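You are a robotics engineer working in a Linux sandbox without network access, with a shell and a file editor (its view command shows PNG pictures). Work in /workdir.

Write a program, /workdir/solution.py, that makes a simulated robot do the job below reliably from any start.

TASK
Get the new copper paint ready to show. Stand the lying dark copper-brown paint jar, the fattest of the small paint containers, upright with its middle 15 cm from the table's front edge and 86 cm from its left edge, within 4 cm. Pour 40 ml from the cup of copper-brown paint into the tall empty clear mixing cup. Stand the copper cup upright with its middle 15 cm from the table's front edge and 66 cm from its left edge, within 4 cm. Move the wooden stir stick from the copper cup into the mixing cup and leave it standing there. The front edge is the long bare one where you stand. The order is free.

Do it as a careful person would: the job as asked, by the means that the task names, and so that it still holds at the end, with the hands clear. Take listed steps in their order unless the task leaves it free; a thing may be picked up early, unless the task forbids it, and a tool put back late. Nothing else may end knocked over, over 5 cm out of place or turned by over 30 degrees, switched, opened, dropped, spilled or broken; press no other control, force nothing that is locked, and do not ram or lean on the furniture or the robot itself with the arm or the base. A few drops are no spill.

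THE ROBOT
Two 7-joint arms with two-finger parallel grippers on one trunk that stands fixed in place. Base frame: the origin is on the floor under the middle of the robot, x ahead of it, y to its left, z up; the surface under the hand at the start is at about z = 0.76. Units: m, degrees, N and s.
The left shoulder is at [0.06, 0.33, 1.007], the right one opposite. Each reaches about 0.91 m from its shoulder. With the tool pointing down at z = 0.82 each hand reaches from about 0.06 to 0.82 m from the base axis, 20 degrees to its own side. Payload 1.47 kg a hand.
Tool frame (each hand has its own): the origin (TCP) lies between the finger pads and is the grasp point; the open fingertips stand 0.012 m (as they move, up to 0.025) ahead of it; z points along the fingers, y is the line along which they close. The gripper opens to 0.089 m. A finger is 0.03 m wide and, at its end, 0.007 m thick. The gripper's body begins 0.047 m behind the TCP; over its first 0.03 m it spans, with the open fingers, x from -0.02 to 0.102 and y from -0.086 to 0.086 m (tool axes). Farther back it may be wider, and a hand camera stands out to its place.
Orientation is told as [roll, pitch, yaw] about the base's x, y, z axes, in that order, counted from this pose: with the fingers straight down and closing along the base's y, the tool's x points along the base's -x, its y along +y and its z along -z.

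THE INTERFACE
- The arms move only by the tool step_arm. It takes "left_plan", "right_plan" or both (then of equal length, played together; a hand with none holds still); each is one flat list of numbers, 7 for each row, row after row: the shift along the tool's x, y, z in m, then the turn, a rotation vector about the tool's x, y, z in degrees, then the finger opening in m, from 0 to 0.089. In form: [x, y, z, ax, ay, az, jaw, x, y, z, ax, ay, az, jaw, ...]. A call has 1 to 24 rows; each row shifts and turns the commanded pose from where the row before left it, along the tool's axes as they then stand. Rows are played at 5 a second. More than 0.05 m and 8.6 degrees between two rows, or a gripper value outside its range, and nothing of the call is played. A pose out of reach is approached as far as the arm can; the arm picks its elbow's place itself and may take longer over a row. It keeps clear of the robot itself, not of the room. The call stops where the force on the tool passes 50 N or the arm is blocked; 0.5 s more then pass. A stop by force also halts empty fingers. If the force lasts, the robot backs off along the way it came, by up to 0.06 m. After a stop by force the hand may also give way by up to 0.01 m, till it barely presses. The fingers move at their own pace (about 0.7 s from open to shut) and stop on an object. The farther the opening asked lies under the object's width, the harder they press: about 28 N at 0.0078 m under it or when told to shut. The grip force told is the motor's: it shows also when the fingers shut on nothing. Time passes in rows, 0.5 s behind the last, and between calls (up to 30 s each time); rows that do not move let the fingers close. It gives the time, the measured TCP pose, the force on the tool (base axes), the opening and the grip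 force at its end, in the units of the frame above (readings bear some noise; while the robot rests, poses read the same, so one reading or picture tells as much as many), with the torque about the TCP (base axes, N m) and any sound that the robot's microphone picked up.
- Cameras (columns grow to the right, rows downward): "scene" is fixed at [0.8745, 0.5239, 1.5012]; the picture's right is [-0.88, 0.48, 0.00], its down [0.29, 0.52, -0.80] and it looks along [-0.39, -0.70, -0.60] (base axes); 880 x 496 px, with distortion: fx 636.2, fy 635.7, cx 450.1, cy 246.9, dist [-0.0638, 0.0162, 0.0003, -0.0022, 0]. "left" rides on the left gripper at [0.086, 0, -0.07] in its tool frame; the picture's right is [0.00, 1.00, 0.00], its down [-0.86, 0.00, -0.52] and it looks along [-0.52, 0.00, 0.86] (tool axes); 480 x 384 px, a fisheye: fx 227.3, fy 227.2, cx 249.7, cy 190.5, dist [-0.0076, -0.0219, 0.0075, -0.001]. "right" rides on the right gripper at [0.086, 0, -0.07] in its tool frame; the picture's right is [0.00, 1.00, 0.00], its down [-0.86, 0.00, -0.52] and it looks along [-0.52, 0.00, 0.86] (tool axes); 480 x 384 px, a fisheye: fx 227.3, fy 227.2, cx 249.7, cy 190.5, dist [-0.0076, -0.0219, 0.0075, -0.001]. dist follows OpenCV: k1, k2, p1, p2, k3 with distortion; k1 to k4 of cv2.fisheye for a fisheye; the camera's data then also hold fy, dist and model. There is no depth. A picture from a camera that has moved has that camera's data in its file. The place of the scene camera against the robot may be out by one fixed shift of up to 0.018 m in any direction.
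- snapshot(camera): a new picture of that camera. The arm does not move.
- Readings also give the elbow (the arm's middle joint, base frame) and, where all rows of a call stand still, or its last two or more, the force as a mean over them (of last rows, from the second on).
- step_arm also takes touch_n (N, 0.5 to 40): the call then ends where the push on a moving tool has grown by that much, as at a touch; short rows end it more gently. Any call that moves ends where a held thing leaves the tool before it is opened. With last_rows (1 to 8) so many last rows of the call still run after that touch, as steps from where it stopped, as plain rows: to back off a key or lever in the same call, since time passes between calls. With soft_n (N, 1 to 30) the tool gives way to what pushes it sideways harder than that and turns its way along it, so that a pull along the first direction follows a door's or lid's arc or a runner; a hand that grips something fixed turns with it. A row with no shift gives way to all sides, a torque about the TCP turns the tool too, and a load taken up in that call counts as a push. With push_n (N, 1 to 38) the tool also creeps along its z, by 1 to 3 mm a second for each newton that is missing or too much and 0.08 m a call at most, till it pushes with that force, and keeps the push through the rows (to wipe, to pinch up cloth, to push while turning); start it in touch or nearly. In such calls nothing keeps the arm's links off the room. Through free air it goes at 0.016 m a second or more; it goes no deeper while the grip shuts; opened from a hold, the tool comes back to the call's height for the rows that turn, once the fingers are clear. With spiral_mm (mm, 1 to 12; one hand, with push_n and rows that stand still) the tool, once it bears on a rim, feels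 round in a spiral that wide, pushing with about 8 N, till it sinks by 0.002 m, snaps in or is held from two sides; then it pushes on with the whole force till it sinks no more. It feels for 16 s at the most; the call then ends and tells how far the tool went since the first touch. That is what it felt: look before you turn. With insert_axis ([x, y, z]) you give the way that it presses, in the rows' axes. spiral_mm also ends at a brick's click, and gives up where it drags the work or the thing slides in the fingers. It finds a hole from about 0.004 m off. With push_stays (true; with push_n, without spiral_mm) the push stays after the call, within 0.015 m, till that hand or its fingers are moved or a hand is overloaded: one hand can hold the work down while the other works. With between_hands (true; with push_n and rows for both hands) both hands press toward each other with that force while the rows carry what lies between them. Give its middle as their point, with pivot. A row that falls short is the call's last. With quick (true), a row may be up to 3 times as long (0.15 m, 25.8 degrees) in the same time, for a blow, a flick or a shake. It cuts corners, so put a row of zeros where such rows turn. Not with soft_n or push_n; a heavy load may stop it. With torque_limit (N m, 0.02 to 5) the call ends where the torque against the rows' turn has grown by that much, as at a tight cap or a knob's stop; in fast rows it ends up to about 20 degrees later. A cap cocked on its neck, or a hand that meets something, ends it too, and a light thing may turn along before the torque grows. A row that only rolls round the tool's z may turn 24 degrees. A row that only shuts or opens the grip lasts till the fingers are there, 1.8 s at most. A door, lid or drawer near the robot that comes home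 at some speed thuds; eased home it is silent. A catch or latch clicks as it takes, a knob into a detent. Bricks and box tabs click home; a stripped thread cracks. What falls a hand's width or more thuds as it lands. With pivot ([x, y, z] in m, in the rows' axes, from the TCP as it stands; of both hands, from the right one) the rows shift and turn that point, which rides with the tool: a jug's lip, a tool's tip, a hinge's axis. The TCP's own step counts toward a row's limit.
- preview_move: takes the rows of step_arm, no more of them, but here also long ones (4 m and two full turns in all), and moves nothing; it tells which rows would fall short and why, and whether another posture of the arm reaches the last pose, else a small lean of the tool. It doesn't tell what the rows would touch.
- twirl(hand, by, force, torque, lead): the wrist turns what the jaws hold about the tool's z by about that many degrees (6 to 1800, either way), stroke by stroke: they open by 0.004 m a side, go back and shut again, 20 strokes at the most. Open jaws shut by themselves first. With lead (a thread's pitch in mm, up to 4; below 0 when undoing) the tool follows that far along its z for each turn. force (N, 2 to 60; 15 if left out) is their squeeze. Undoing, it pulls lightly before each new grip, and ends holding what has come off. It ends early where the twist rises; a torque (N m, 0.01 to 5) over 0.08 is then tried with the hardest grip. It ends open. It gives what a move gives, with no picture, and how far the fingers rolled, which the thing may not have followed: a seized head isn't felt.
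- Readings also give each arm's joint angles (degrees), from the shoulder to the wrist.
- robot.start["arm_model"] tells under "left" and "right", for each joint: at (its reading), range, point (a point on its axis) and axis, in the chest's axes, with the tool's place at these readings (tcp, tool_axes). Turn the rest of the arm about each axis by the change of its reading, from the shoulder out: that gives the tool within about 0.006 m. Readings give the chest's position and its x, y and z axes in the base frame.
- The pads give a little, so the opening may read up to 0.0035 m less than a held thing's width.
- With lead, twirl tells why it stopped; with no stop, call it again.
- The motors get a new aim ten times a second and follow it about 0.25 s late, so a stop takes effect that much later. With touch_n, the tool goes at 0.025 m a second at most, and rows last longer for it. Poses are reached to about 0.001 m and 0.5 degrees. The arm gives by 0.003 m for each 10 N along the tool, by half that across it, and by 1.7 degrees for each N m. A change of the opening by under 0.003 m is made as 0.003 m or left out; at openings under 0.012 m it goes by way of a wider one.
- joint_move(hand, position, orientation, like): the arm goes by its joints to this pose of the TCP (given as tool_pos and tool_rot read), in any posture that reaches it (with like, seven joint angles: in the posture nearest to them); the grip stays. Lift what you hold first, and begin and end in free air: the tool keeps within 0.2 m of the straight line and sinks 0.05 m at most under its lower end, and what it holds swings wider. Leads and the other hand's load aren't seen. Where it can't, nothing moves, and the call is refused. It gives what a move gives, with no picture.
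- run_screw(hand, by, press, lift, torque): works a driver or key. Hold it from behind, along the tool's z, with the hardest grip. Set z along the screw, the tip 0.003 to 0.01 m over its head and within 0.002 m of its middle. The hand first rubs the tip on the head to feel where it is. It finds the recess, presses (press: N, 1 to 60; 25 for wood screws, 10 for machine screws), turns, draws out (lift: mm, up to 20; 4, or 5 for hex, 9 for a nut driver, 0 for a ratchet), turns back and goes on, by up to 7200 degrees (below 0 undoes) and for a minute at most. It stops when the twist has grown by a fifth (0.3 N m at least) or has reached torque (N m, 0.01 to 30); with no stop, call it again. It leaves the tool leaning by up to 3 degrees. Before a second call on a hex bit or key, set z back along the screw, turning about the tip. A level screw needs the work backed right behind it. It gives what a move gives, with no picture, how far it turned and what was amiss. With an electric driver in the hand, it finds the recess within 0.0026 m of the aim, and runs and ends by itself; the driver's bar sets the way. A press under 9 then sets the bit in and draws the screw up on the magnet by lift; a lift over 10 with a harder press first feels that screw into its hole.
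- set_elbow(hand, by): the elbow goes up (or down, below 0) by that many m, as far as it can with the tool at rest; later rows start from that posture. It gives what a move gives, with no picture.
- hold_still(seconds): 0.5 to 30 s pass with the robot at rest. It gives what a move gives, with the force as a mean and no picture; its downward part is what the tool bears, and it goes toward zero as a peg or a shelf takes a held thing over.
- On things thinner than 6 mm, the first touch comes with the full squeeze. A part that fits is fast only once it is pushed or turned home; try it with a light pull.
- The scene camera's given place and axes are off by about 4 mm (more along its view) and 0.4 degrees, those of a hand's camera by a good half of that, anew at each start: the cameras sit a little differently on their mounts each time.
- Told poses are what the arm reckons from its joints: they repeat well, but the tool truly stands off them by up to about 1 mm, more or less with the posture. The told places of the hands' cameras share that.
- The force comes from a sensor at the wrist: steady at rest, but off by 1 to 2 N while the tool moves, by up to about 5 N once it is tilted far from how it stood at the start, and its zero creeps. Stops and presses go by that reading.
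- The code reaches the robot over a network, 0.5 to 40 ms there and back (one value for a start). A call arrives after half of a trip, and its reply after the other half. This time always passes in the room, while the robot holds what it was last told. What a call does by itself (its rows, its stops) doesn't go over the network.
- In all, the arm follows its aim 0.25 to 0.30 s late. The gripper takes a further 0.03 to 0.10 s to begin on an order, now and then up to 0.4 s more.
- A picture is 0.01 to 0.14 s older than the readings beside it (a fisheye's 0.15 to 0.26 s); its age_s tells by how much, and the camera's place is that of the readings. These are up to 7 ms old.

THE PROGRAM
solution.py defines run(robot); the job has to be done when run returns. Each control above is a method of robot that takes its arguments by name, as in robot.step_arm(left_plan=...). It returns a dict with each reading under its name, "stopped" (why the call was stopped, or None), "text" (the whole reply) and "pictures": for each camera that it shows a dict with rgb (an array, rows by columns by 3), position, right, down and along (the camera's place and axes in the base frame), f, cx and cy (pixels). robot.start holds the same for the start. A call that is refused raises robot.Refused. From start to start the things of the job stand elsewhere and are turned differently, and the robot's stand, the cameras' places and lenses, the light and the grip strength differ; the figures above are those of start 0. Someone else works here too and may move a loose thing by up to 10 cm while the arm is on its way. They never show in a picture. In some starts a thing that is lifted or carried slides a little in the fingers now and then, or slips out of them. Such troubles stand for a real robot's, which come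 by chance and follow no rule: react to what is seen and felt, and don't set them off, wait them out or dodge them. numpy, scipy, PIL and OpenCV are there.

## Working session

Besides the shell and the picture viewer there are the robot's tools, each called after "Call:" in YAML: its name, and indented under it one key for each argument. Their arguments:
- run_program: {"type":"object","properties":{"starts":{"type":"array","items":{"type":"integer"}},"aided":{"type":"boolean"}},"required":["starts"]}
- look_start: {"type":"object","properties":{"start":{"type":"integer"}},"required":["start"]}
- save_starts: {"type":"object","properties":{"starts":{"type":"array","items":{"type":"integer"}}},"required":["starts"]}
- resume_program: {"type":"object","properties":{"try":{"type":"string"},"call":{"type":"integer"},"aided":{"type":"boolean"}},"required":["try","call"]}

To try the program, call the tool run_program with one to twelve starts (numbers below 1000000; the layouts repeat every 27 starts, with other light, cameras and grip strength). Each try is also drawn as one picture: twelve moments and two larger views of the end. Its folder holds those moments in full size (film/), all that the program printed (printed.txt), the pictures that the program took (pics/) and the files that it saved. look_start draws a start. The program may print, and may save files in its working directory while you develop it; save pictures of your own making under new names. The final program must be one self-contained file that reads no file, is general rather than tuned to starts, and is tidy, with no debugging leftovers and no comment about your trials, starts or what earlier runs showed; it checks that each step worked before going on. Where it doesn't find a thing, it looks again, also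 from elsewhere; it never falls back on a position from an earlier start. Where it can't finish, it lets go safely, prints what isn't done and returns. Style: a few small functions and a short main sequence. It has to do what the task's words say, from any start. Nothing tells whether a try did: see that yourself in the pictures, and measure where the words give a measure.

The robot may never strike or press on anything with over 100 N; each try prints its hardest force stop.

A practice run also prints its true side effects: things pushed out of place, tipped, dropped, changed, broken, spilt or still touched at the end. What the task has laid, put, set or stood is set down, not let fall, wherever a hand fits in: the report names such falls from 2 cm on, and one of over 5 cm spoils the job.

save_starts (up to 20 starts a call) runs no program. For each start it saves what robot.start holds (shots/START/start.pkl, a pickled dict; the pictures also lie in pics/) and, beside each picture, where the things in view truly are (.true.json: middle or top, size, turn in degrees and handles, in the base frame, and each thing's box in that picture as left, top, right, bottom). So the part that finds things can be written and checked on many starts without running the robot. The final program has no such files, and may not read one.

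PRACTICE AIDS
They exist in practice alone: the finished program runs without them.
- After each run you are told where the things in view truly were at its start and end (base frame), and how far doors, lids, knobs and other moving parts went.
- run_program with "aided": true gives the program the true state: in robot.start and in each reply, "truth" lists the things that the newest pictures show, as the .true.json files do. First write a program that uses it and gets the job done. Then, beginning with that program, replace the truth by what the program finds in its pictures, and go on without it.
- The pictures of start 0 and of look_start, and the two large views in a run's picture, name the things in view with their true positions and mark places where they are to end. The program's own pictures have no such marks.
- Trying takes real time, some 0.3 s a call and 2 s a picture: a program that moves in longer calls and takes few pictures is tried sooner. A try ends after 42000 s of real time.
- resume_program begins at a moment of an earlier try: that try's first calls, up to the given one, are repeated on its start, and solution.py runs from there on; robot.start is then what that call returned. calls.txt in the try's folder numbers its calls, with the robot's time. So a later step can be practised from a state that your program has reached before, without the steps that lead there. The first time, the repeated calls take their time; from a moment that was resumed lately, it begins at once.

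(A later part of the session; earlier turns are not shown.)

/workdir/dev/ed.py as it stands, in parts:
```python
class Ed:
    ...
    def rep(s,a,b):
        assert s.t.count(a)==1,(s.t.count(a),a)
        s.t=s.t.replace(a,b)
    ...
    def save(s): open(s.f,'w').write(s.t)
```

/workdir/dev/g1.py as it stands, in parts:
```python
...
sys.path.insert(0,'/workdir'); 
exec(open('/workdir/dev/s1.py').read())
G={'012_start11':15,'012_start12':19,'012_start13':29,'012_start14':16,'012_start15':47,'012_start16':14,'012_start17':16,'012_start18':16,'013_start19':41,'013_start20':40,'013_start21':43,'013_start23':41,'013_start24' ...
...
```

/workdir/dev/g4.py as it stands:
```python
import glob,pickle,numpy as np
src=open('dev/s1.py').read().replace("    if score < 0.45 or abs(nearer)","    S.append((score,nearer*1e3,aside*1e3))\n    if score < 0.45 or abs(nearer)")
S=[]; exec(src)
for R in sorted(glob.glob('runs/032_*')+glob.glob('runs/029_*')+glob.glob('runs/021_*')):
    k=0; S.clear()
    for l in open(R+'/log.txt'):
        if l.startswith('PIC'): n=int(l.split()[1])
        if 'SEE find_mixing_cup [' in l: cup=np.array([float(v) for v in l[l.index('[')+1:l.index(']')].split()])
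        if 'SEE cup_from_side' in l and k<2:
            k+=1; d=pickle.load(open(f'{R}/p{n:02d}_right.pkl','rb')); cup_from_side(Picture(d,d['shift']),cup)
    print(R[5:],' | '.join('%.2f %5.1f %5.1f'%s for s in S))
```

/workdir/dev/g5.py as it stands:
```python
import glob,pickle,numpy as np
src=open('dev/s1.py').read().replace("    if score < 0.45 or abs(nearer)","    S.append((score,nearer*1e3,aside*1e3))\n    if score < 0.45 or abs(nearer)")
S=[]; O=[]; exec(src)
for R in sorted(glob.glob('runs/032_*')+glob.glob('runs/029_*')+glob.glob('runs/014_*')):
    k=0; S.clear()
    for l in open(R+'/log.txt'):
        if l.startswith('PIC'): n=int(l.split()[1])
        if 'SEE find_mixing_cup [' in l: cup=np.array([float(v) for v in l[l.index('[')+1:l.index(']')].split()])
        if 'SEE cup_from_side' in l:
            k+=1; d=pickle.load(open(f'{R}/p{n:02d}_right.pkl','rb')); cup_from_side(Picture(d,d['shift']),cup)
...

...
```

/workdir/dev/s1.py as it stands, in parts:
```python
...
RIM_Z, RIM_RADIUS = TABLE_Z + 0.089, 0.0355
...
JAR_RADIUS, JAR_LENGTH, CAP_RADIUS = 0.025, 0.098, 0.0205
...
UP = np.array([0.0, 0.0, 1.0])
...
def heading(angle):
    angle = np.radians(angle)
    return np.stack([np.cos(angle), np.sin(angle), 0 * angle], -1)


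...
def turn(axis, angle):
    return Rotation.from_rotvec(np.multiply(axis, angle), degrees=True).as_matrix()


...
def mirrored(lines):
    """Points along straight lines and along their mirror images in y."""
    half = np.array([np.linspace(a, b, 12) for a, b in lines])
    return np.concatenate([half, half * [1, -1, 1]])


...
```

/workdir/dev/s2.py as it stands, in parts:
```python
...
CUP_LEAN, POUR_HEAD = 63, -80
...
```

View /workdir/runs/032_start122/film.png

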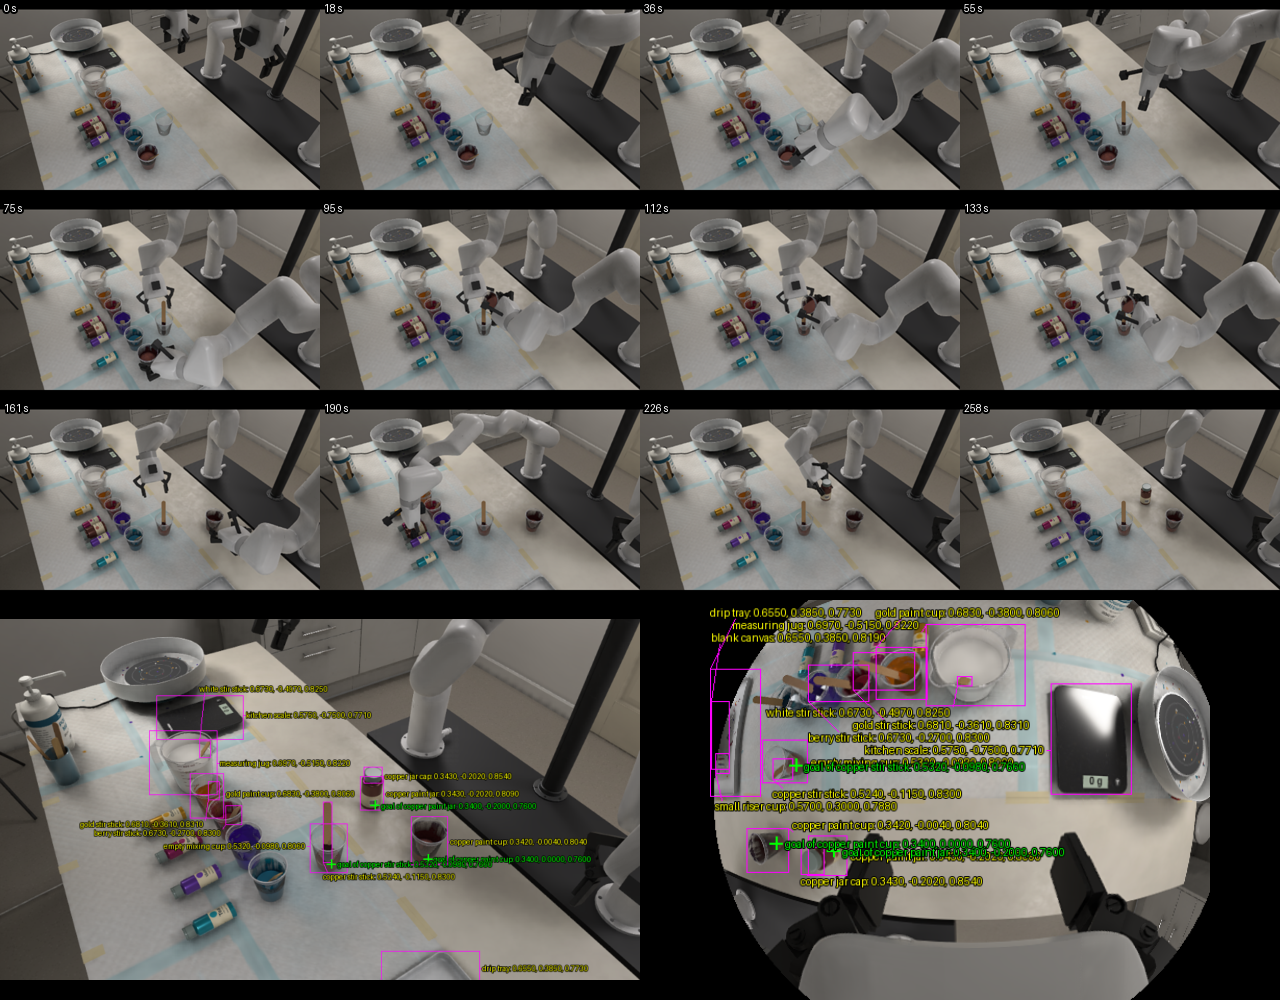

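```bash
cd /workdir && sed -e 's/ and k<2:/:/' -e "s/^    print(R.*/    a=np.array([s for s in S]); O.append((round(a[:,0].min(),2),round(abs(a[:,1]).max(),1),round(abs(a[:,2]).max(),1),R[5:]))/" -e 's/^S=\[\];/S=[]; O=[];/' -e "s/runs\/021_/runs\/014_/" dev/g4.py > dev/g5.py && echo "
for k,r in ((0,False),(1,True),(2,True)): print([(float(o[k]),o[3]) for o in sorted(O,key=lambda o:o[k],reverse=r)[:5]])" >> dev/g5.py && python - < dev/g5.py
```

```text
[(0.0, '029_start35'), (0.53, '014_start103'), (0.55, '032_start123'), (0.56, '029_start28'), (0.58, '032_start115')]
[(12.7, '029_start28'), (10.1, '014_start103'), (9.6, '032_start122'), (9.3, '014_start104'), (9.2, '014_start102')]
[(4.9, '014_start104'), (4.0, '032_start118'), (3.8, '029_start38'), (3.3, '014_start111'), (3.1, '014_start108')]
```

```bash
cd /workdir && diff <(sed -n '/^# -* moving/,$p' dev/good_014.py) dev/s2.py | grep '^>' | cut -c3- | awk 'length>125' ; awk 'length>120{print FILENAME":"FNR": "length}' dev/s1.py dev/s2.py; grep -n -i 'open(\|truth\|pickle\|start [0-9]\|trial\|debug' solution.py; wc -l solution.py
```

```text
dev/s1.py:252: 126
dev/s2.py:68: 121
dev/s2.py:249: 122
781 solution.py
```

```bash
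cd /workdir && cat dev/ed.py && grep -n "score < 0.45" dev/s1.py && awk 'length>120{print FILENAME": "FNR": "$0}' dev/s1.py dev/s2.py && cat dev/s1.py
```

```text
class Ed:
    def __init__(s,f): s.f=f; s.t=open(f).read()
    def rep(s,a,b):
        assert s.t.count(a)==1,(s.t.count(a),a)
        s.t=s.t.replace(a,b)
    def between(s,a,b,new):
        i=s.t.index(a); j=s.t.index(b,i) if b else len(s.t); s.t=s.t[:i]+new+s.t[j:]
    def save(s): open(s.f,'w').write(s.t)
286:    if score < 0.45 or abs(nearer) > 0.014 or abs(aside) > 0.007:
dev/s1.py: 252:     outline = mirrored([((-0.042, JAR_RADIUS, z), (-0.008, JAR_RADIUS, z)), ((-0.005, JAR_RADIUS, z), (0.028, JAR_RADIUS, z)),
dev/s2.py: 68:         return [(here + (position - here) * part, turn(swing, part) @ start) for part in np.arange(1, count + 1) / count]
dev/s2.py: 249:     lip = mixing_cup - heading(POUR_HEAD + 45) * 0.006 + UP * (RIM_Z + np.interp(tilt, [0, 40, 62], [0.15, 0.085, 0.037]))
"""Get the copper paint ready to show: stir stick, 40 ml of paint, cup and jar.

The left hand moves the stick, pours, and sets the copper cup down. The right hand
watches the paint's level through the mixing cup's wall and stands the jar up.
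Lengths are in m and angles in degrees, in the robot's base frame. A "spot" is a
point with z = 0, and a "pose" on the table is [x, y, heading].
"""
import numpy as np
from scipy.ndimage import gaussian_filter, map_coordinates, maximum_filter
from scipy.spatial.transform import Rotation

JAR_GOAL, CUP_GOAL = (0.15, 0.86), (0.15, 0.66)  # from the front edge, from the left edge
POUR_ML, POUR_TOLERANCE_ML = 40, 4
ATTEMPTS = 4

TABLE_Z = 0.761
RIM_Z, RIM_RADIUS = TABLE_Z + 0.089, 0.0355
FLOOR_Z, FLOOR_RADIUS, FLARE = TABLE_Z + 0.002, 0.0234, 0.125  # a cup's inside
JAR_RADIUS, JAR_LENGTH, CAP_RADIUS = 0.025, 0.098, 0.0205
STICK_LEAN = 30
STICK_MIDDLE = np.array([0.019, 0, TABLE_Z + 0.07])  # from its cup's spot, leaning along x

UP = np.array([0.0, 0.0, 1.0])
TOOL_DOWN = np.diag([-1.0, 1.0, -1.0])
CAMERA, FINGERTIPS = np.array([0.086, 0, -0.07]), np.array([0, 0, 0.022])  # tool axes
OPEN = 0.089
TRAVEL_Z, CLOSE_VIEW_Z, WIDE_VIEW_Z = TABLE_Z + 0.2, TABLE_Z + 0.3, TABLE_Z + 0.43
LIFT = UP * 0.15  # takes a held thing over the cups and their sticks
LOOKOUTS = {"left": [(0.56, 0.02), (0.38, 0.05), (0.68, 0.2), (0.5, -0.15), (0.45, 0.3)],
            "right": [(0.72, -0.2), (0.42, -0.2), (0.7, -0.42), (0.58, 0.0), (0.4, -0.45)]}


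class Trouble(Exception):
    """A step did not go as planned."""


# ---------------------------------------------------------------- geometry

def heading(angle):
    angle = np.radians(angle)
    return np.stack([np.cos(angle), np.sin(angle), 0 * angle], -1)


def bearing(vector):
    return np.degrees(np.arctan2(vector[1], vector[0]))


def spot(point):
    return np.array([point[0], point[1], 0.0])


def apart(a, b):
    return np.linalg.norm(spot(a) - spot(b))


def turn(axis, angle):
    return Rotation.from_rotvec(np.multiply(axis, angle), degrees=True).as_matrix()


def aim(head, lean):
    """Tool axes with the camera's side toward head and the fingers leaning that way."""
    return turn(UP, head) @ turn([0, 1, 0], -lean) @ np.diag([1.0, -1.0, -1.0])


def grid(*axes):
    return np.stack(np.meshgrid(*axes, indexing="ij"), -1)


def circle(radius, z):
    return heading(np.arange(0, 360, 9)) * radius + UP * z


def placed(points, poses):
    """A model's points in the base frame, once for each pose."""
    x, y, angle = (np.reshape(v, v.shape + (1,) * (points.ndim - 1)) for v in np.moveaxis(poses, -1, 0))
    flat = (points[..., 0] + 1j * points[..., 1]) * np.exp(1j * np.radians(angle)) + x + 1j * y
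    return np.stack([flat.real, flat.imag, points[..., 2] + 0 * x], -1)


def mirrored(lines):
    """Points along straight lines and along their mirror images in y."""
    half = np.array([np.linspace(a, b, 12) for a, b in lines])
    return np.concatenate([half, half * [1, -1, 1]])


def search(score, start, spans, counts):
    """Coarse-to-fine grid search; gives the best score and its parameters."""
    best, spans, counts = np.array(start, float), np.array(spans, float), np.array(counts)
    steps = grid(*[np.linspace(-1, 1, n) for n in counts]).reshape(-1, len(counts))
    for _ in range(3):
        tried = best + steps * spans
        scores = score(tried)
        best, spans = tried[scores.argmax()], spans * 3 / counts
    return scores.max(), best


# ---------------------------------------------------------------- seeing

class Picture:
    """A hand camera's picture, as colour and edge maps that are read at points in space."""

    def __init__(self, data, shift):
        self.data, self.eye = data, data["position"] + shift
        self.axes = np.column_stack([data["right"], data["down"], data["along"]])
        rgb = gaussian_filter(data["rgb"].astype(float), (0.6, 0.6, 0))
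        ahead = rgb[20:200, 100:380].reshape(-1, 3)
        white = np.median(ahead[ahead[:, 1] >= np.median(ahead[:, 1])], 0)
        r, g, b = np.moveaxis(np.log(rgb / white + 0.03), -1, 0)
        red, blue = r - g, b - g
        self.light = np.exp(g)
        self.copper = (red + 0.5 * np.minimum(blue, 0) > 0.12) & (red < 0.9) & (blue < 0.3 * red)
        self.wood = (red > 0.12) & (-blue > red) & (-blue < 2.2 * red) & (blue > -0.7)
        self.cream = (red > 0) & (blue < -0.06) & (blue > -0.35) & ~self.copper
        self.grey_green = (red < -0.035) & (red > -0.25) & (abs(blue) < 0.12)
        self.vivid = np.hypot(red, blue) > 0.7
        down, right = np.gradient(g)
        slope = right + 1j * down
        self.edges = gaussian_filter(slope ** 2, 1.5) / (gaussian_filter(abs(slope) ** 2, 1.5) + 0.005 ** 2)
        self.contrast = abs(slope) * self.light

    def pixels(self, points):
        """Column + 1j * row of points seen through the fisheye."""
        data = self.data
        x, y, z = np.moveaxis((points - self.eye) @ self.axes, -1, 0)
        off_axis = np.hypot(x, y) + 1e-9
        angle = np.arctan2(off_axis, z)
        scale = angle * np.polyval([*data["dist"][::-1], 1], angle ** 2) / off_axis
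        return data["cx"] - 0.5 + data["f"] * x * scale + 1j * (data["cy"] - 0.5 + data["fy"] * y * scale)

    def at(self, image, points):
        where = self.pixels(points)
        return map_coordinates(image * 1.0, [where.imag, where.real], order=1)

    def traced(self, curves):
        """How well edges, however faint, run along most of each curve: 1 at best."""
        tangent = np.gradient(self.pixels(curves), axis=-1)
        along = -(self.at(self.edges, curves) * np.exp(-2j * np.angle(tangent))).real
        return np.percentile(along, [20, 30, 40, 50], axis=-1).mean(0)

    def peaks(self, score, least):
        """Spots below the camera where a score peaks, the best first."""
        across = np.arange(-0.21, 0.21, 0.003)
        spots = grid(across, across, 0.0)[:, :, 0] + spot(self.eye)
        scores = score(spots)
        found = (scores > least) & (scores == maximum_filter(scores, 29))
        return spots[found][np.argsort(-scores[found])]

    def rings(self, radius, z, least):
        """The spots of level rings of this radius at this height, the clearest first."""
        def score(spots):
            return self.traced(placed(circle(radius, z), spots))
        return [search(score, peak, [0.003, 0.003, 0], [7, 7, 1])[1] for peak in self.peaks(score, least)]

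    def shape(self, parts, seeds, spread, least):
        """The pose near a seed at which every (colour map, points) part of a model shows."""
        def score(poses):
            shares = [self.at(image, placed(points.reshape(-1, 3), poses)).mean(-1) for image, points in parts]
            return np.prod(shares, 0) ** (1 / len(parts))
        fits = [search(score, seed, [spread, spread, 180], [7, 7, 31]) for seed in seeds]
        best, pose = max(fits, key=lambda fit: fit[0], default=(0, None))
        return pose if best > least else None


def camera_shift(picture, position, axes):
    """How far the camera sits off its told place, in tool axes, by the open fingers' outline."""
    outline = mirrored([((-0.0147, 0.0447, -0.022), (-0.0147, 0.0447, 0.009)),
                        ((-0.012, 0.0447, 0.0107), (0.011, 0.0447, 0.0107)),
                        ((0.0145, 0.0475, 0.0107), (0.0145, 0.051, 0.0107)),
                        ((0.0145, 0.052, 0.009), (0.0145, 0.052, -0.003))]).reshape(-1, 3)

    def score(shifts):
        return picture.at(picture.contrast, position + (outline - shifts[:, None]) @ axes.T).mean(-1)
    return search(score, [0, 0, 0], [0.008] * 3, [17] * 3)[1]


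def find_corner(picture):
    """The pose of the table's front left corner, heading along its left edge."""
    edges = np.array([np.linspace((0, -0.02, 0), (0, -0.55, 0), 20), np.linspace((0.02, 0, 0), (0.4, 0, 0), 20)])
    inward = np.array([[[1, 0, 0]], [[0, -1, 0]]])

    def fit(start, span, margin):
        def score(poses):
            inner, outer = (picture.at(picture.light, placed(edges + UP * TABLE_Z + inward * side, poses))
                            for side in (margin, -margin))
            return np.sqrt(np.maximum((inner - outer).mean(-1), 0).prod(-1))
        return search(score, start, [span, span, 8], [25, 25, 11])
    rough = fit(spot(picture.eye) + [-0.15, 0.25, 0], 0.3, 0.025)[1]
    contrast, corner = fit(rough, 0.05, 0.005)
    return corner if contrast > 0.15 else None


def find_mixing_cup(picture):
    """The spot of the upright cup whose wall is clear."""
    for cup in picture.rings(RIM_RADIUS, RIM_Z, 0.5):
        if np.median(picture.at(picture.light, cup + circle(0.031, RIM_Z - 0.03))) > 0.68:
            return cup
    return None


def find_copper_cup(picture):
    """The spot of the upright cup that has copper paint in it and a stained wall."""
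    def copper(cup):
        wall, paint = cup + circle(0.031, RIM_Z - 0.03), cup + circle(0.015, FLOOR_Z + 0.005)
        stained = np.median(picture.at(picture.light, wall)) < 0.55
        other = picture.at(picture.vivid & ~picture.copper, cup + circle(0.02, RIM_Z)).mean()
        return stained * picture.at(picture.copper, paint).mean() - other
    cup = max(picture.rings(RIM_RADIUS, RIM_Z, 0.5), key=copper, default=None)
    return cup if cup is not None and copper(cup) > 0.4 else None


def cup_stands_at(picture, cup):
    return any(apart(ring, cup) < 0.007 for ring in picture.rings(RIM_RADIUS, RIM_Z, 0.3))


def stick_parts(picture, middle, lean):
    """The stick's bare wood and what lies around it; then the same for its painted end."""
    def points(along, across):
        return grid(0.0, across, along).reshape(-1, 3) @ turn([0, 1, 0], lean).T + middle
    bare, painted = np.linspace(-0.02, 0.068, 12), np.linspace(-0.068, -0.04, 4)
    around = np.concatenate([points(bare, [-0.0125, 0.0125]), points([0.08, 0.085], [-0.005, 0.005])])
    return [(picture.wood, points(bare, [-0.006, 0, 0.006])), (~picture.wood, around),
            (picture.light < 0.5, points(painted, [-0.005, 0.005])),
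            (picture.light > 0.6, points(painted, [-0.014, 0.014]))]


def find_standing_stick(picture, cup):
    """The pose of the stick in this cup, heading the way it leans."""
    return picture.shape(stick_parts(picture, STICK_MIDDLE, STICK_LEAN)[:2], [cup], 0.003, 0.75)


def find_lying_stick(picture):
    """The pose of the stick lying on the table, heading toward its clean end."""
    seeds = picture.peaks(lambda spots: gaussian_filter(picture.at(picture.wood, spots + UP * TABLE_Z), 6), 0.2)
    return picture.shape(stick_parts(picture, UP * FLOOR_Z, 90), seeds, 0.035, 0.85)


def find_lying_jar(picture):
    """The pose of the lying jar, heading toward its cap."""
    def band(start, end, radius):
        over = np.roll(heading(np.linspace(30, 150, 7)), 1, -1) * radius + UP * (TABLE_Z + JAR_RADIUS)
        return np.linspace(over + [start, 0, 0], over + [end, 0, 0], 4)
    z = TABLE_Z + JAR_RADIUS
    parts = [(picture.grey_green, band(0.038, 0.048, CAP_RADIUS)),
             (picture.copper, band(0.002, 0.03, JAR_RADIUS)),
             (picture.cream, band(-0.034, -0.004, JAR_RADIUS)),
             (picture.copper, band(-0.045, -0.041, JAR_RADIUS)),
             (~picture.copper, mirrored([((-0.045, 0.031, z), (0.045, 0.031, z))]))]
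    seeds = picture.peaks(lambda spots: gaussian_filter(picture.at(picture.copper, spots + UP * (z + 0.02)), 4), 0.4)
    jar = picture.shape(parts, seeds, 0.02, 0.65)
    if jar is None:
        return None
    outline = mirrored([((-0.042, JAR_RADIUS, z), (-0.008, JAR_RADIUS, z)), ((-0.005, JAR_RADIUS, z), (0.028, JAR_RADIUS, z)),
                        ((0.037, 0, z + CAP_RADIUS), (0.037, 0.012, z + 0.017))])

    def score(poses):
        return np.sqrt(picture.at(picture.contrast, placed(outline, poses))).mean((-1, -2))
    return search(score, jar, [0.003, 0.003, 6], [9, 9, 9])[1]


def find_standing_jar(picture):
    """The spot of the upright jar, by the round top of its cap."""
    z = TABLE_Z + JAR_LENGTH
    for jar in picture.rings(CAP_RADIUS, z, 0.65):
        if picture.at(picture.grey_green, jar + circle(0.014, z)).mean() > 0.7:
            return jar
    return None


def room_beside(picture, jar, side):
    """The free gap on the lying jar's left (+1) or right (-1) side."""
    gaps = np.arange(0.003, 0.0201, 0.0005)
    strips = grid(np.linspace(0.006, 0.028, 8), side * (JAR_RADIUS + gaps), TABLE_Z + 0.018)[:, :, 0]
    taken = picture.at(picture.vivid, placed(strips, jar)).mean(0) > 0.3
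    return gaps[taken].min(initial=gaps[-1])


def cup_from_side(picture, cup):
    """The mixing cup's spot by its outline seen from the side; None unless it is at this spot."""
    near, foot = heading(np.linspace(-60, 60, 12)), FLOOR_RADIUS + 0.0003
    wall = [heading(77) * (foot + FLARE * height) + UP * (FLOOR_Z + height) for height in (0.003, 0.08)]
    outline = np.array([*mirrored([wall]), near * foot + UP * TABLE_Z, near * RIM_RADIUS + UP * RIM_Z])
    toward = bearing(picture.eye - cup)
    score, pose = search(lambda poses: picture.traced(placed(outline, poses)).mean(-1),
                         [*cup[:2], toward], [0.025, 0.025, 0], [33, 33, 1])
    nearer, aside, _ = (spot(pose) - cup) @ turn(UP, toward)
    if score < 0.45 or abs(nearer) > 0.014 or abs(aside) > 0.007:
        return None
    return cup + heading(toward + 90) * aside


def paint_ml(picture, cup):
    """The paint in the mixing cup, from its near lower edge to its surface's far edge."""
    def edge(angles, heights):
        """The steepest step in brightness near the last of these heights that shows paint."""
        arc = heading(bearing(picture.eye - cup) + angles)
        points = cup + UP * FLOOR_Z + arc * FLOOR_RADIUS + heights[:, None, None] * (arc * FLARE + UP)
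        painted = heights[picture.at(picture.copper, points).mean(-1) > 0.55]
        steps = gaussian_filter(picture.at(picture.light, points).mean(-1), 6, order=1)
        return heights[np.argmax(steps + (abs(heights - painted[-1]) < 0.0025))] if len(painted) else np.nan
    upward = np.arange(-0.006, 0.05, 0.0001)
    depth = np.fmax(0, edge(np.r_[125:150:2, 211:236:2], upward) - edge(np.r_[-30:31:3], upward[::-1]))
    top = FLOOR_RADIUS + FLARE * depth
    return 1e6 * np.pi / 3 * depth * (FLOOR_RADIUS ** 2 + FLOOR_RADIUS * top + top ** 2)
```

```bash
cd /workdir && cat dev/s2.py
```

```text
# ---------------------------------------------------------------- moving

class Arm:
    """One arm with its gripper and its camera."""

    def __init__(self, robot, side):
        self.robot, self.side, self.reply = robot, side, robot.start
        self.shoulder = np.array([0.06, 0.33 if side == "left" else -0.33, 1.007])
        self.home = np.array([0.44, 0.38 if side == "left" else -0.5, 1.1]), aim(0, 28)
        self.jaw, self.camera_shift = OPEN, np.zeros(3)
        self.taken = None  # where the held thing was picked up: position, axes, opening
        self.width = self.least_width = 0.0  # of the held thing
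        self.picture, self.seen = None, {}

    def read(self, name):
        return np.array(self.reply[f"{self.side}_{name}"])

    @property
    def position(self):
        return self.read("tool_pos")

    @property
    def axes(self):
        return Rotation.from_euler("xyz", self.read("tool_rot"), degrees=True).as_matrix() @ TOOL_DOWN

    @property
    def holding(self):
        return self.read("grip_width") > self.least_width and self.read("finger_force") > 0.8

    def outward(self, point):
        return bearing(spot(point) - self.shoulder)

    def facing(self, pose):
        """The pose's heading or its opposite, whichever points away from the shoulder."""
        return pose[2] + 180 * (heading(pose[2]) @ heading(self.outward(pose)) < 0)

    def reaching(self, point, head, part, lean=10):
        """The most upright tool pose within reach that brings a part of the hand to a point."""
        for lean in range(lean, 61):
            axes = aim(head, lean)
            position = point - axes @ part
            x, y, z = (self.shoulder - position) @ axes
            if np.hypot(np.hypot(x, y) - 0.076, z + 0.247) < 0.625:  # from shoulder to wrist
                break
        return position, axes

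    def follow(self, poses, **options):
        """Play tool poses as rows; tells whether something stopped the arm."""
        rows = [[*((there - here) @ axes), *Rotation.from_matrix(axes.T @ turned).as_rotvec(degrees=True), self.jaw]
                for (here, axes), (there, turned) in zip([(self.position, self.axes)] + poses, poses)]
        for first in range(0, len(rows), 24):
            plan = np.ravel(rows[first:first + 24]).tolist()
            self.reply = self.robot.step_arm(**{f"{self.side}_plan": plan}, **options)
            stopped = self.reply["stopped"] or ""
            if self.taken and ("left the tool" in stopped or not self.holding):
                self.taken = None
                raise Trouble("the held thing slipped out of the fingers")
            if stopped:
                return True
        return False

    def line(self, position, axes, step):
        here, start = self.position, self.axes
        swing = Rotation.from_matrix(axes @ start.T).as_rotvec(degrees=True)
        count = int(max(np.linalg.norm(position - here) / step, np.linalg.norm(swing) / (3 if self.taken else 7))) + 1
        return [(here + (position - here) * part, turn(swing, part) @ start) for part in np.arange(1, count + 1) / count]

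    def arrive(self, poses, **options):
        """Follow poses, and make sure that the last one is reached."""
        if self.follow(poses, **options):
            raise Trouble(f"the {self.side} hand met something: {self.reply['stopped']}")
        if np.linalg.norm(self.position - poses[-1][0]) > 0.008 or abs(self.axes - poses[-1][1]).max() > 0.08:
            raise Trouble(f"the {self.side} hand fell short of {poses[-1][0].round(2)}")

    def move(self, position, axes, step=0.015, **options):
        self.arrive(self.line(position, axes, step), **options)

    def travel(self, position, axes):
        """Go to a pose by way of a height that clears the things on the table."""
        step = 0.025 if self.taken else 0.045
        if self.position[2] < TRAVEL_Z - 0.02:
            self.follow(self.line(spot(self.position) + UP * TRAVEL_Z, self.axes, step))
        if position[2] < TRAVEL_Z - 0.02:
            self.move(spot(position) + UP * TRAVEL_Z, axes, step)
        if np.linalg.norm(self.position - position) > 0.004 or abs(self.axes - axes).max() > 0.03:
            self.move(position, axes, step)

    def set_jaw(self, jaw, **options):
        self.jaw = jaw
        self.follow([(self.position, self.axes)] * 4, **options)

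    def grasp(self, jaws, width, margin, **options):
        """Close by these openings on a thing, and check by its width that it is held."""
        opening = self.jaw
        for jaw in jaws:
            self.set_jaw(jaw, **options)
        self.width, self.least_width = self.read("grip_width"), width - margin
        if not self.holding or self.width > width + margin:
            self.release(opening)
            raise Trouble("the fingers did not close on the thing")
        self.taken = self.position, self.axes, opening

    def release(self, jaw):
        self.taken = None
        self.set_jaw(jaw)
        self.follow(self.line(self.position - self.axes[:, 2] * 0.07, self.axes, 0.015))

    def touch_down(self, position, axes):
        """Lower the hand to about this pose, until it or its load meets the table."""
        self.move(position + UP * 0.025, axes, 0.02, touch_n=8)
        if not self.follow(self.line(position - UP * 0.015, axes, 0.003), touch_n=3.5):
            raise Trouble("the table was not felt")
        if self.position[2] > position[2] + 0.021:
            raise Trouble("something lies in the way")

    def put_back(self):
        """Set a held thing down where it was picked up."""
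        position, axes, opening = self.taken
        for stage in ((spot(self.position) + UP * position[2] + LIFT, self.axes), (position + LIFT, axes)):
            self.follow(self.line(*stage, 0.025))
        self.follow(self.line(position, axes, 0.008), touch_n=4)
        self.release(opening)

    def park(self):
        """Go home; by the joints where one is at its stop or the wrist has flipped over."""
        try:
            self.travel(*self.home)
        except Trouble:
            self.unfold()
        if self.read("joint angles")[5] < 0:
            self.unfold()

    def unfold(self):
        """Go home by the joints, with the wrist in mid range, and check the camera's mount."""
        position, axes = self.home
        self.reply = self.robot.joint_move(
            hand=self.side, position=position.tolist(), like=[0, -20, 0, 110, 0, 90, 0],
            orientation=Rotation.from_matrix(axes @ TOOL_DOWN).as_euler("xyz", degrees=True).tolist())
        self.set_jaw(OPEN)
        self.camera_shift += camera_shift(self.look(), self.position, self.axes)

    def look(self):
        self.robot.hold_still(seconds=0.5)  # a picture is older than the pose that comes with it
        data = self.robot.snapshot(camera=self.side)["pictures"][self.side]
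        self.picture = Picture(data, self.axes @ self.camera_shift)
        return self.picture

    def look_down(self, where, z):
        if not self.taken:
            self.jaw = OPEN
        self.travel(*self.reaching(spot(where) + UP * z, self.outward(where), CAMERA))
        return self.look()

    def locate(self, find, z=CLOSE_VIEW_Z):
        """Look where a thing was last seen, then all around, until it shows from straight above."""
        views = [(where, WIDE_VIEW_Z) for where in LOOKOUTS[self.side]]
        for view in ([(self.seen[find], z)] if find in self.seen else []) + views:
            for _ in range(3):
                found = find(self.look_down(*view))
                if found is None or apart(found, self.shoulder) > 0.88:
                    break
                if view[1] == z and apart(found, view[0]) < 0.03:
                    self.seen[find] = found
                    return found
                view = found, z
        raise Trouble(f"cannot {find.__name__.replace('_', ' ')}")


# ---------------------------------------------------------------- the stick

def stick_in_cup(cup, direction, lean):
    """The middle and the axes (z along it, y across its face) of a stick standing in a cup."""
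    return spot(cup) + turn(UP, direction) @ STICK_MIDDLE, turn(UP, direction) @ turn([0, 1, 0], lean)


def take_standing_stick(arm, cup, stick):
    middle, frame = stick_in_cup(stick, stick[2], STICK_LEAN)
    across = arm.facing(stick + [0, 0, 90]) - stick[2]
    position, axes = middle + frame[:, 2] * 0.072, frame @ aim(across, 22)
    arm.jaw = 0.03
    arm.travel(position + frame[:, 2] * 0.06, axes)
    if not cup_stands_at(arm.look(), cup):
        raise Trouble("the copper cup has moved")
    arm.move(position, axes)
    arm.grasp([0.0], 0.002, 0.0013)
    return middle, frame


def take_fallen_stick(arm):
    """Pinch the stick by its edges, bearing on the table so that the fingertips do not ride over it."""
    stick = arm.locate(find_lying_stick)
    middle, frame = spot(stick) + UP * TABLE_Z, turn(UP, stick[2]) @ turn([0, 1, 0], 90)
    end, lowest_corner = middle + frame[:, 2] * 0.05, FINGERTIPS - [0.014, 0, 0]
    position, axes = arm.reaching(end, arm.facing(stick), lowest_corner, lean=28)
    arm.jaw = 0.028
    arm.travel(position + LIFT * 1.1, axes)
    arm.touch_down(position, axes)
    arm.grasp([0.028, 0.015], 0.018, 0.0018, push_n=15)
    return middle, frame


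def stick_is_moved(job):
    job.right.park()
    cup = job.left.locate(find_mixing_cup)
    return find_standing_stick(job.left.picture, cup) is not None


def move_stick(job):
    """Stand the stick in the mixing cup, leaning away from where the paint will be poured."""
    arm = job.left
    cup = arm.locate(find_copper_cup)
    stick = find_standing_stick(arm.picture, cup)
    middle, frame = take_fallen_stick(arm) if stick is None else take_standing_stick(arm, cup, stick)
    offset, grip = (arm.position - middle) @ frame, frame.T @ arm.axes
    arm.follow(arm.line(arm.position + LIFT, arm.axes, 0.02))
    cup = arm.seen[find_mixing_cup]
    for _ in range(ATTEMPTS):
        middle, frame = stick_in_cup(cup, arm.outward(cup) if stick is None else -120, STICK_LEAN - 4)
        frame = max(frame, frame @ turn(UP, 180), key=lambda f: (f @ grip)[:, 2] @ (heading(arm.outward(cup)) - UP))
        position, axes = middle + frame @ offset + UP * 0.005, frame @ grip
        arm.travel(position + LIFT, axes)
        if stick is None or cup_stands_at(arm.look(), cup):  # a stick taken off the table hides the cup
            arm.move(position, axes)
            return arm.release(0.024)
        cup = arm.locate(find_mixing_cup, WIDE_VIEW_Z)
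    raise Trouble("the mixing cup does not stay in its place")


# ---------------------------------------------------------------- the paint and its cup

CUP_LEAN, POUR_HEAD = 63, -80
POUR_STEP, ML_PER_STEP = 0.6, 2.4  # a step in tilt, and what it lets out of a cup of this shape
AFTERFLOW_ML = 3  # half a step, and what still runs while the cup is tipped back
RIM_IN_TOOL = np.array([0.009, 0, 0.037]) @ aim(0, CUP_LEAN)  # the middle of the held cup's rim


def cup_pose(cup):
    """The tool pose that holds, from the side, a cup standing at this spot."""
    axes = aim(np.interp(cup[0], [0.4, 0.62], [-105, -65]), CUP_LEAN)
    return spot(cup) + UP * RIM_Z - axes @ RIM_IN_TOOL, axes


def pour_pose(mixing_cup, tilt):
    """The tool pose that tips the held cup sideways, with its lip over the mixing cup."""
    tipping = turn(heading(POUR_HEAD), -tilt)
    axes = tipping @ aim(POUR_HEAD, CUP_LEAN)
    lip = mixing_cup - heading(POUR_HEAD + 45) * 0.006 + UP * (RIM_Z + np.interp(tilt, [0, 40, 62], [0.15, 0.085, 0.037]))
    return lip - tipping @ heading(POUR_HEAD + 90) * RIM_RADIUS - axes @ RIM_IN_TOOL, axes


def take_cup(arm, cup):
    position, axes = cup_pose(cup)
    back = -spot(axes[:, 2])
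    arm.travel(position - axes[:, 2] * 0.08, axes)
    if not cup_stands_at(arm.look(), cup):
        raise Trouble("the copper cup has moved")
    arm.move(position, axes)
    arm.grasp([0.072, 0.0578], 0.062, 0.006)  # lightly: the cup is thin
    arm.move(position + UP * 0.012 + back * 0.016, axes, 0.01)
    arm.move(position + LIFT + back * 0.045, axes, 0.02)


def put_cup(arm, goal):
    position, axes = cup_pose(goal)
    arm.move(position + LIFT, axes, 0.02)
    arm.touch_down(position, axes)
    arm.release(OPEN)
    arm.seen[find_copper_cup] = goal


def watch_cup(arm, cup):
    """Bring the camera low beside the cup, where it sees the level through the wall."""
    axes = aim(-105, -42)
    arm.travel(cup + heading(-105) * 0.135 + UP * TRAVEL_Z, axes)
    if cup_from_side(arm.look(), cup) is None:
        raise Trouble("the mixing cup has moved")
    arm.move(cup + heading(-105) * 0.135 + UP * RIM_Z, axes, 0.03)
    arm.move(cup + heading(-105) * 0.085 + UP * (TABLE_Z + 0.065), axes)


def measure_paint(job, cup):
    seen = cup_from_side(job.right.look(), cup)
    if seen is None:
        raise Trouble("the mixing cup has moved")
    job.ml_by_level = paint_ml(job.right.picture, seen)
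    return job.ml_by_level


def tip_cup(arm, cup, start, end):
    tilts = np.linspace(start, end, int(abs(end - start) / 3) + 3)[1:]
    arm.arrive([pour_pose(cup, tilt) for tilt in tilts])
    return end


def dose(job, cup):
    """Tip the held cup step by step until enough has run; the steps keep count where the level is unclear."""
    job.left.travel(*pour_pose(cup, 0))
    before, tilt, running = measure_paint(job, cup), 0, False
    try:
        while job.poured < POUR_ML - AFTERFLOW_ML and tilt < 90:
            if job.left.read("grip_width") > job.left.width + 0.0012:
                raise Trouble("the copper cup has slid down in the fingers")
            tilt = tip_cup(job.left, cup, tilt, max(48, tilt + (POUR_STEP if running else 1.5)))
            last, level = job.ml_by_level, measure_paint(job, cup)
            running = running or level > before + 2
            if running:
                job.ml_by_tilt = level if 1.5 < level - last < 5 else job.ml_by_tilt + ML_PER_STEP
    finally:
        tip_cup(job.left, cup, tilt, 0)
    measure_paint(job, cup)


def paint_is_poured(job):
    return job.poured > POUR_ML - POUR_TOLERANCE_ML


def pour_paint(job):
    mixing_cup = job.left.locate(find_mixing_cup)
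    copper_cup = job.left.locate(find_copper_cup)
    if find_standing_stick(job.left.picture, copper_cup) is not None:
        raise Trouble("the stick would fall out of the copper cup")
    watch_cup(job.right, mixing_cup)
    measure_paint(job, mixing_cup)
    if not paint_is_poured(job):
        take_cup(job.left, copper_cup)
        dose(job, mixing_cup)
        put_cup(job.left, job.cup_goal)
    job.right.release(OPEN)


def cup_is_placed(job):
    job.right.park()
    return apart(job.left.locate(find_copper_cup), job.cup_goal) < 0.025


def place_cup(job):
    take_cup(job.left, job.left.seen[find_copper_cup])
    put_cup(job.left, job.cup_goal)


# ---------------------------------------------------------------- the jar

JAR_HEAD, JAR_LEAN = 105, 54
JAR_IN_TOOL = np.array([0.009, 0, -0.008]) @ aim(0, JAR_LEAN)  # the middle of the jar held to stand


def jar_pose(middle, lean):
    axes = aim(JAR_HEAD, lean)
    return middle - axes @ JAR_IN_TOOL, axes


def find_jar(picture):
    jar = find_standing_jar(picture)
    return find_lying_jar(picture) if jar is None else jar


def take_lying_jar(arm, jar):
    """Slip the fingers down between the jar and its neighbours, grip and lift; gives the grip."""
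    def over(height):
        grip = spot(jar) + heading(jar[2]) * 0.012 + heading(jar[2] + 90) * (left - right) / 2
        return arm.reaching(grip + UP * (TABLE_Z + JAR_RADIUS - 0.003 + height), arm.facing(jar), FINGERTIPS)
    left, right = (np.clip(room_beside(arm.picture, jar, side) - 0.0085, 0, 0.01) for side in (1, -1))
    arm.jaw = 2 * JAR_RADIUS + max(left + right, 0.005)
    arm.travel(*over(0.15))
    arm.move(*over(0.055), 0.03)
    expected, jar = jar, find_lying_jar(arm.look())
    if jar is None or apart(jar, expected) > 0.01 or heading(jar[2]) @ heading(expected[2]) < 0.98:
        raise Trouble("the jar has moved")
    arm.move(*over(0.02))
    arm.move(*over(0), 0.004, touch_n=15)
    arm.grasp([0.04], 2 * JAR_RADIUS, 0.005)
    grip = turn(UP, -jar[2]) @ (arm.position - spot(jar)) * [1, 0, 1], turn(UP, -jar[2]) @ arm.axes
    arm.arrive([over(height) for height in np.linspace(0.01, 0.16, 10)])
    return grip


def jar_is_placed(job):
    job.left.park()
    jar = job.right.locate(find_jar)
    return find_standing_jar(job.right.picture) is not None and apart(jar, job.jar_goal) < 0.025


def place_jar(job):
    """Lay the jar on the bare table, where the hand can take it from the cap's side; then stand it up."""
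    arm, jar = job.right, job.right.seen[find_jar]
    standing = UP * (TABLE_Z + JAR_LENGTH / 2)
    if find_standing_jar(arm.picture) is None:
        offset, axes = (turn(UP, JAR_HEAD) @ part for part in take_lying_jar(arm, jar))
        rest = arm.seen[find_jar] = job.jar_goal + [0.06, -0.12, 0]
        arm.move(rest + offset + LIFT, axes, 0.03)
        arm.touch_down(rest + offset, axes)
        if arm.facing(jar) != jar[2]:  # held the other way round: it is taken anew from here
            return arm.release(0.06)
        arm.taken = None
        arm.set_jaw(0.06)
        arm.move(*jar_pose(rest + UP * (TABLE_Z + JAR_RADIUS), JAR_LEAN - 90))
    else:
        position, axes = jar_pose(jar + standing, JAR_LEAN)
        arm.travel(position - axes[:, 2] * 0.07, axes)
        arm.move(position, axes)
    arm.grasp([0.04], 2 * JAR_RADIUS, 0.005)
    arm.move(arm.position + UP * 0.05, arm.axes)
    position, axes = jar_pose(job.jar_goal + standing, JAR_LEAN)
    arm.move(position + UP * 0.035, axes)
    arm.touch_down(position, axes)
    arm.release(OPEN)
    arm.seen[find_jar] = job.jar_goal


# ---------------------------------------------------------------- the job

class Job:
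    def __init__(self, robot):
        self.robot, self.left, self.right = robot, Arm(robot, "left"), Arm(robot, "right")
        self.jar_goal = self.cup_goal = None
        self.ml_by_level = self.ml_by_tilt = 0.0

    @property
    def poured(self):
        return max(self.ml_by_level, self.ml_by_tilt)

    def back_off(self):
        """Put down whatever is held and bring both hands clear."""
        for arm in (self.left, self.right):
            try:
                if arm.taken:
                    arm.put_back()
                arm.park()
            except (Trouble, self.robot.Refused) as why:
                print(f"While backing off: {why}")

    def ensure(self, is_done, act):
        """Act until a check shows the step done; tells whether it is."""
        for attempts_left in range(ATTEMPTS, -1, -1):
            try:
                if is_done(self):
                    return True
                if attempts_left:
                    act(self)
            except (Trouble, self.robot.Refused) as why:
                print(f"{act.__name__}: {why}")
                self.back_off()
        return False


def table_is_measured(job):
    return job.cup_goal is not None


def measure_table(job):
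    job.left.unfold()
    job.right.unfold()
    for where in [(0.36, 0.42), (0.32, 0.6), (0.45, 0.3)]:
        corner = find_corner(job.left.look_down(where, WIDE_VIEW_Z))
        if corner is not None:
            goals = np.array([[front, -left, 0] for front, left in (JAR_GOAL, CUP_GOAL)])
            job.jar_goal, job.cup_goal = placed(goals, corner)
            return


STEPS = [("standing the stir stick in the mixing cup", stick_is_moved, move_stick),
         ("pouring the paint", paint_is_poured, pour_paint),
         ("standing the copper cup in its place", cup_is_placed, place_cup),
         ("standing the copper jar in its place", jar_is_placed, place_jar)]


def run(robot):
    job, undone = Job(robot), [name for name, _, _ in STEPS]
    if job.ensure(table_is_measured, measure_table):
        for _ in ("do the steps", "see that they still hold"):
            undone = [name for name, is_done, act in STEPS if not job.ensure(is_done, act)]
    job.back_off()
    if job.poured > POUR_ML + POUR_TOLERANCE_ML:
        undone.append("pouring no more than was asked")
    print(f"Paint in the mixing cup: {job.ml_by_level:.0f} ml by its level, {job.ml_by_tilt:.0f} ml by the tilt.")
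    print("Not done: " + "; ".join(undone) if undone else "All done.")
```

```bash
cd /workdir && cmp solution.py dev/good_032.py && cat dev/s1.py dev/s2.py | cmp - solution.py && echo "unchanged" && cat > /tmp/e1.py <<'EOF'
import sys; sys.path.insert(0,'/workdir/dev')
from ed import Ed
e=Ed('/workdir/dev/s1.py')
e.rep("if score < 0.45 or abs(nearer) > 0.014 or abs(aside) > 0.007:","if score < 0.35 or abs(nearer) > 0.02 or abs(aside) > 0.009:")
e.rep("""    outline = mirrored([((-0.042, JAR_RADIUS, z), (-0.008, JAR_RADIUS, z)), ((-0.005, JAR_RADIUS, z), (0.028, JAR_RADIUS, z)),
""","""    outline = mirrored([((-0.042, JAR_RADIUS, z), (-0.008, JAR_RADIUS, z)),
                        ((-0.005, JAR_RADIUS, z), (0.028, JAR_RADIUS, z)),
""")
e.save()
e=Ed('/workdir/dev/s2.py')
e.rep("""        return [(here + (position - here) * part, turn(swing, part) @ start) for part in np.arange(1, count + 1) / count]
""","""        parts = np.arange(1, count + 1) / count
        return [(here + (position - here) * part, turn(swing, part) @ start) for part in parts]
""")
e.rep("""    lip = mixing_cup - heading(POUR_HEAD + 45) * 0.006 + UP * (RIM_Z + np.interp(tilt, [0, 40, 62], [0.15, 0.085, 0.037]))
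""","""    height = np.interp(tilt, [0, 40, 62], [0.15, 0.085, 0.037])
    lip = mixing_cup - heading(POUR_HEAD + 45) * 0.006 + UP * (RIM_Z + height)
""")
e.save()
EOF
python3 /tmp/e1.py && cat dev/s1.py dev/s2.py > solution.py && python3 -c "import solution" && awk 'length>120' solution.py; diff dev/good_032.py solution.py; python3 -m pyflakes solution.py 2>&1 | head; grep -n "open(\|truth\|dbg\|imwrite\|\.save" solution.py
```

```text
unchanged
252c252,253
<     outline = mirrored([((-0.042, JAR_RADIUS, z), (-0.008, JAR_RADIUS, z)), ((-0.005, JAR_RADIUS, z), (0.028, JAR_RADIUS, z)),
---
>     outline = mirrored([((-0.042, JAR_RADIUS, z), (-0.008, JAR_RADIUS, z)),
>                         ((-0.005, JAR_RADIUS, z), (0.028, JAR_RADIUS, z)),
286c287
<     if score < 0.45 or abs(nearer) > 0.014 or abs(aside) > 0.007:
---
>     if score < 0.35 or abs(nearer) > 0.02 or abs(aside) > 0.009:
371c372,373
<         return [(here + (position - here) * part, turn(swing, part) @ start) for part in np.arange(1, count + 1) / count]
---
>         parts = np.arange(1, count + 1) / count
>         return [(here + (position - here) * part, turn(swing, part) @ start) for part in parts]
552c554,555
<     lip = mixing_cup - heading(POUR_HEAD + 45) * 0.006 + UP * (RIM_Z + np.interp(tilt, [0, 40, 62], [0.15, 0.085, 0.037]))
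---
>     height = np.interp(tilt, [0, 40, 62], [0.15, 0.085, 0.037])
>     lip = mixing_cup - heading(POUR_HEAD + 45) * 0.006 + UP * (RIM_Z + height)
python3.13: No module named pyflakes
```

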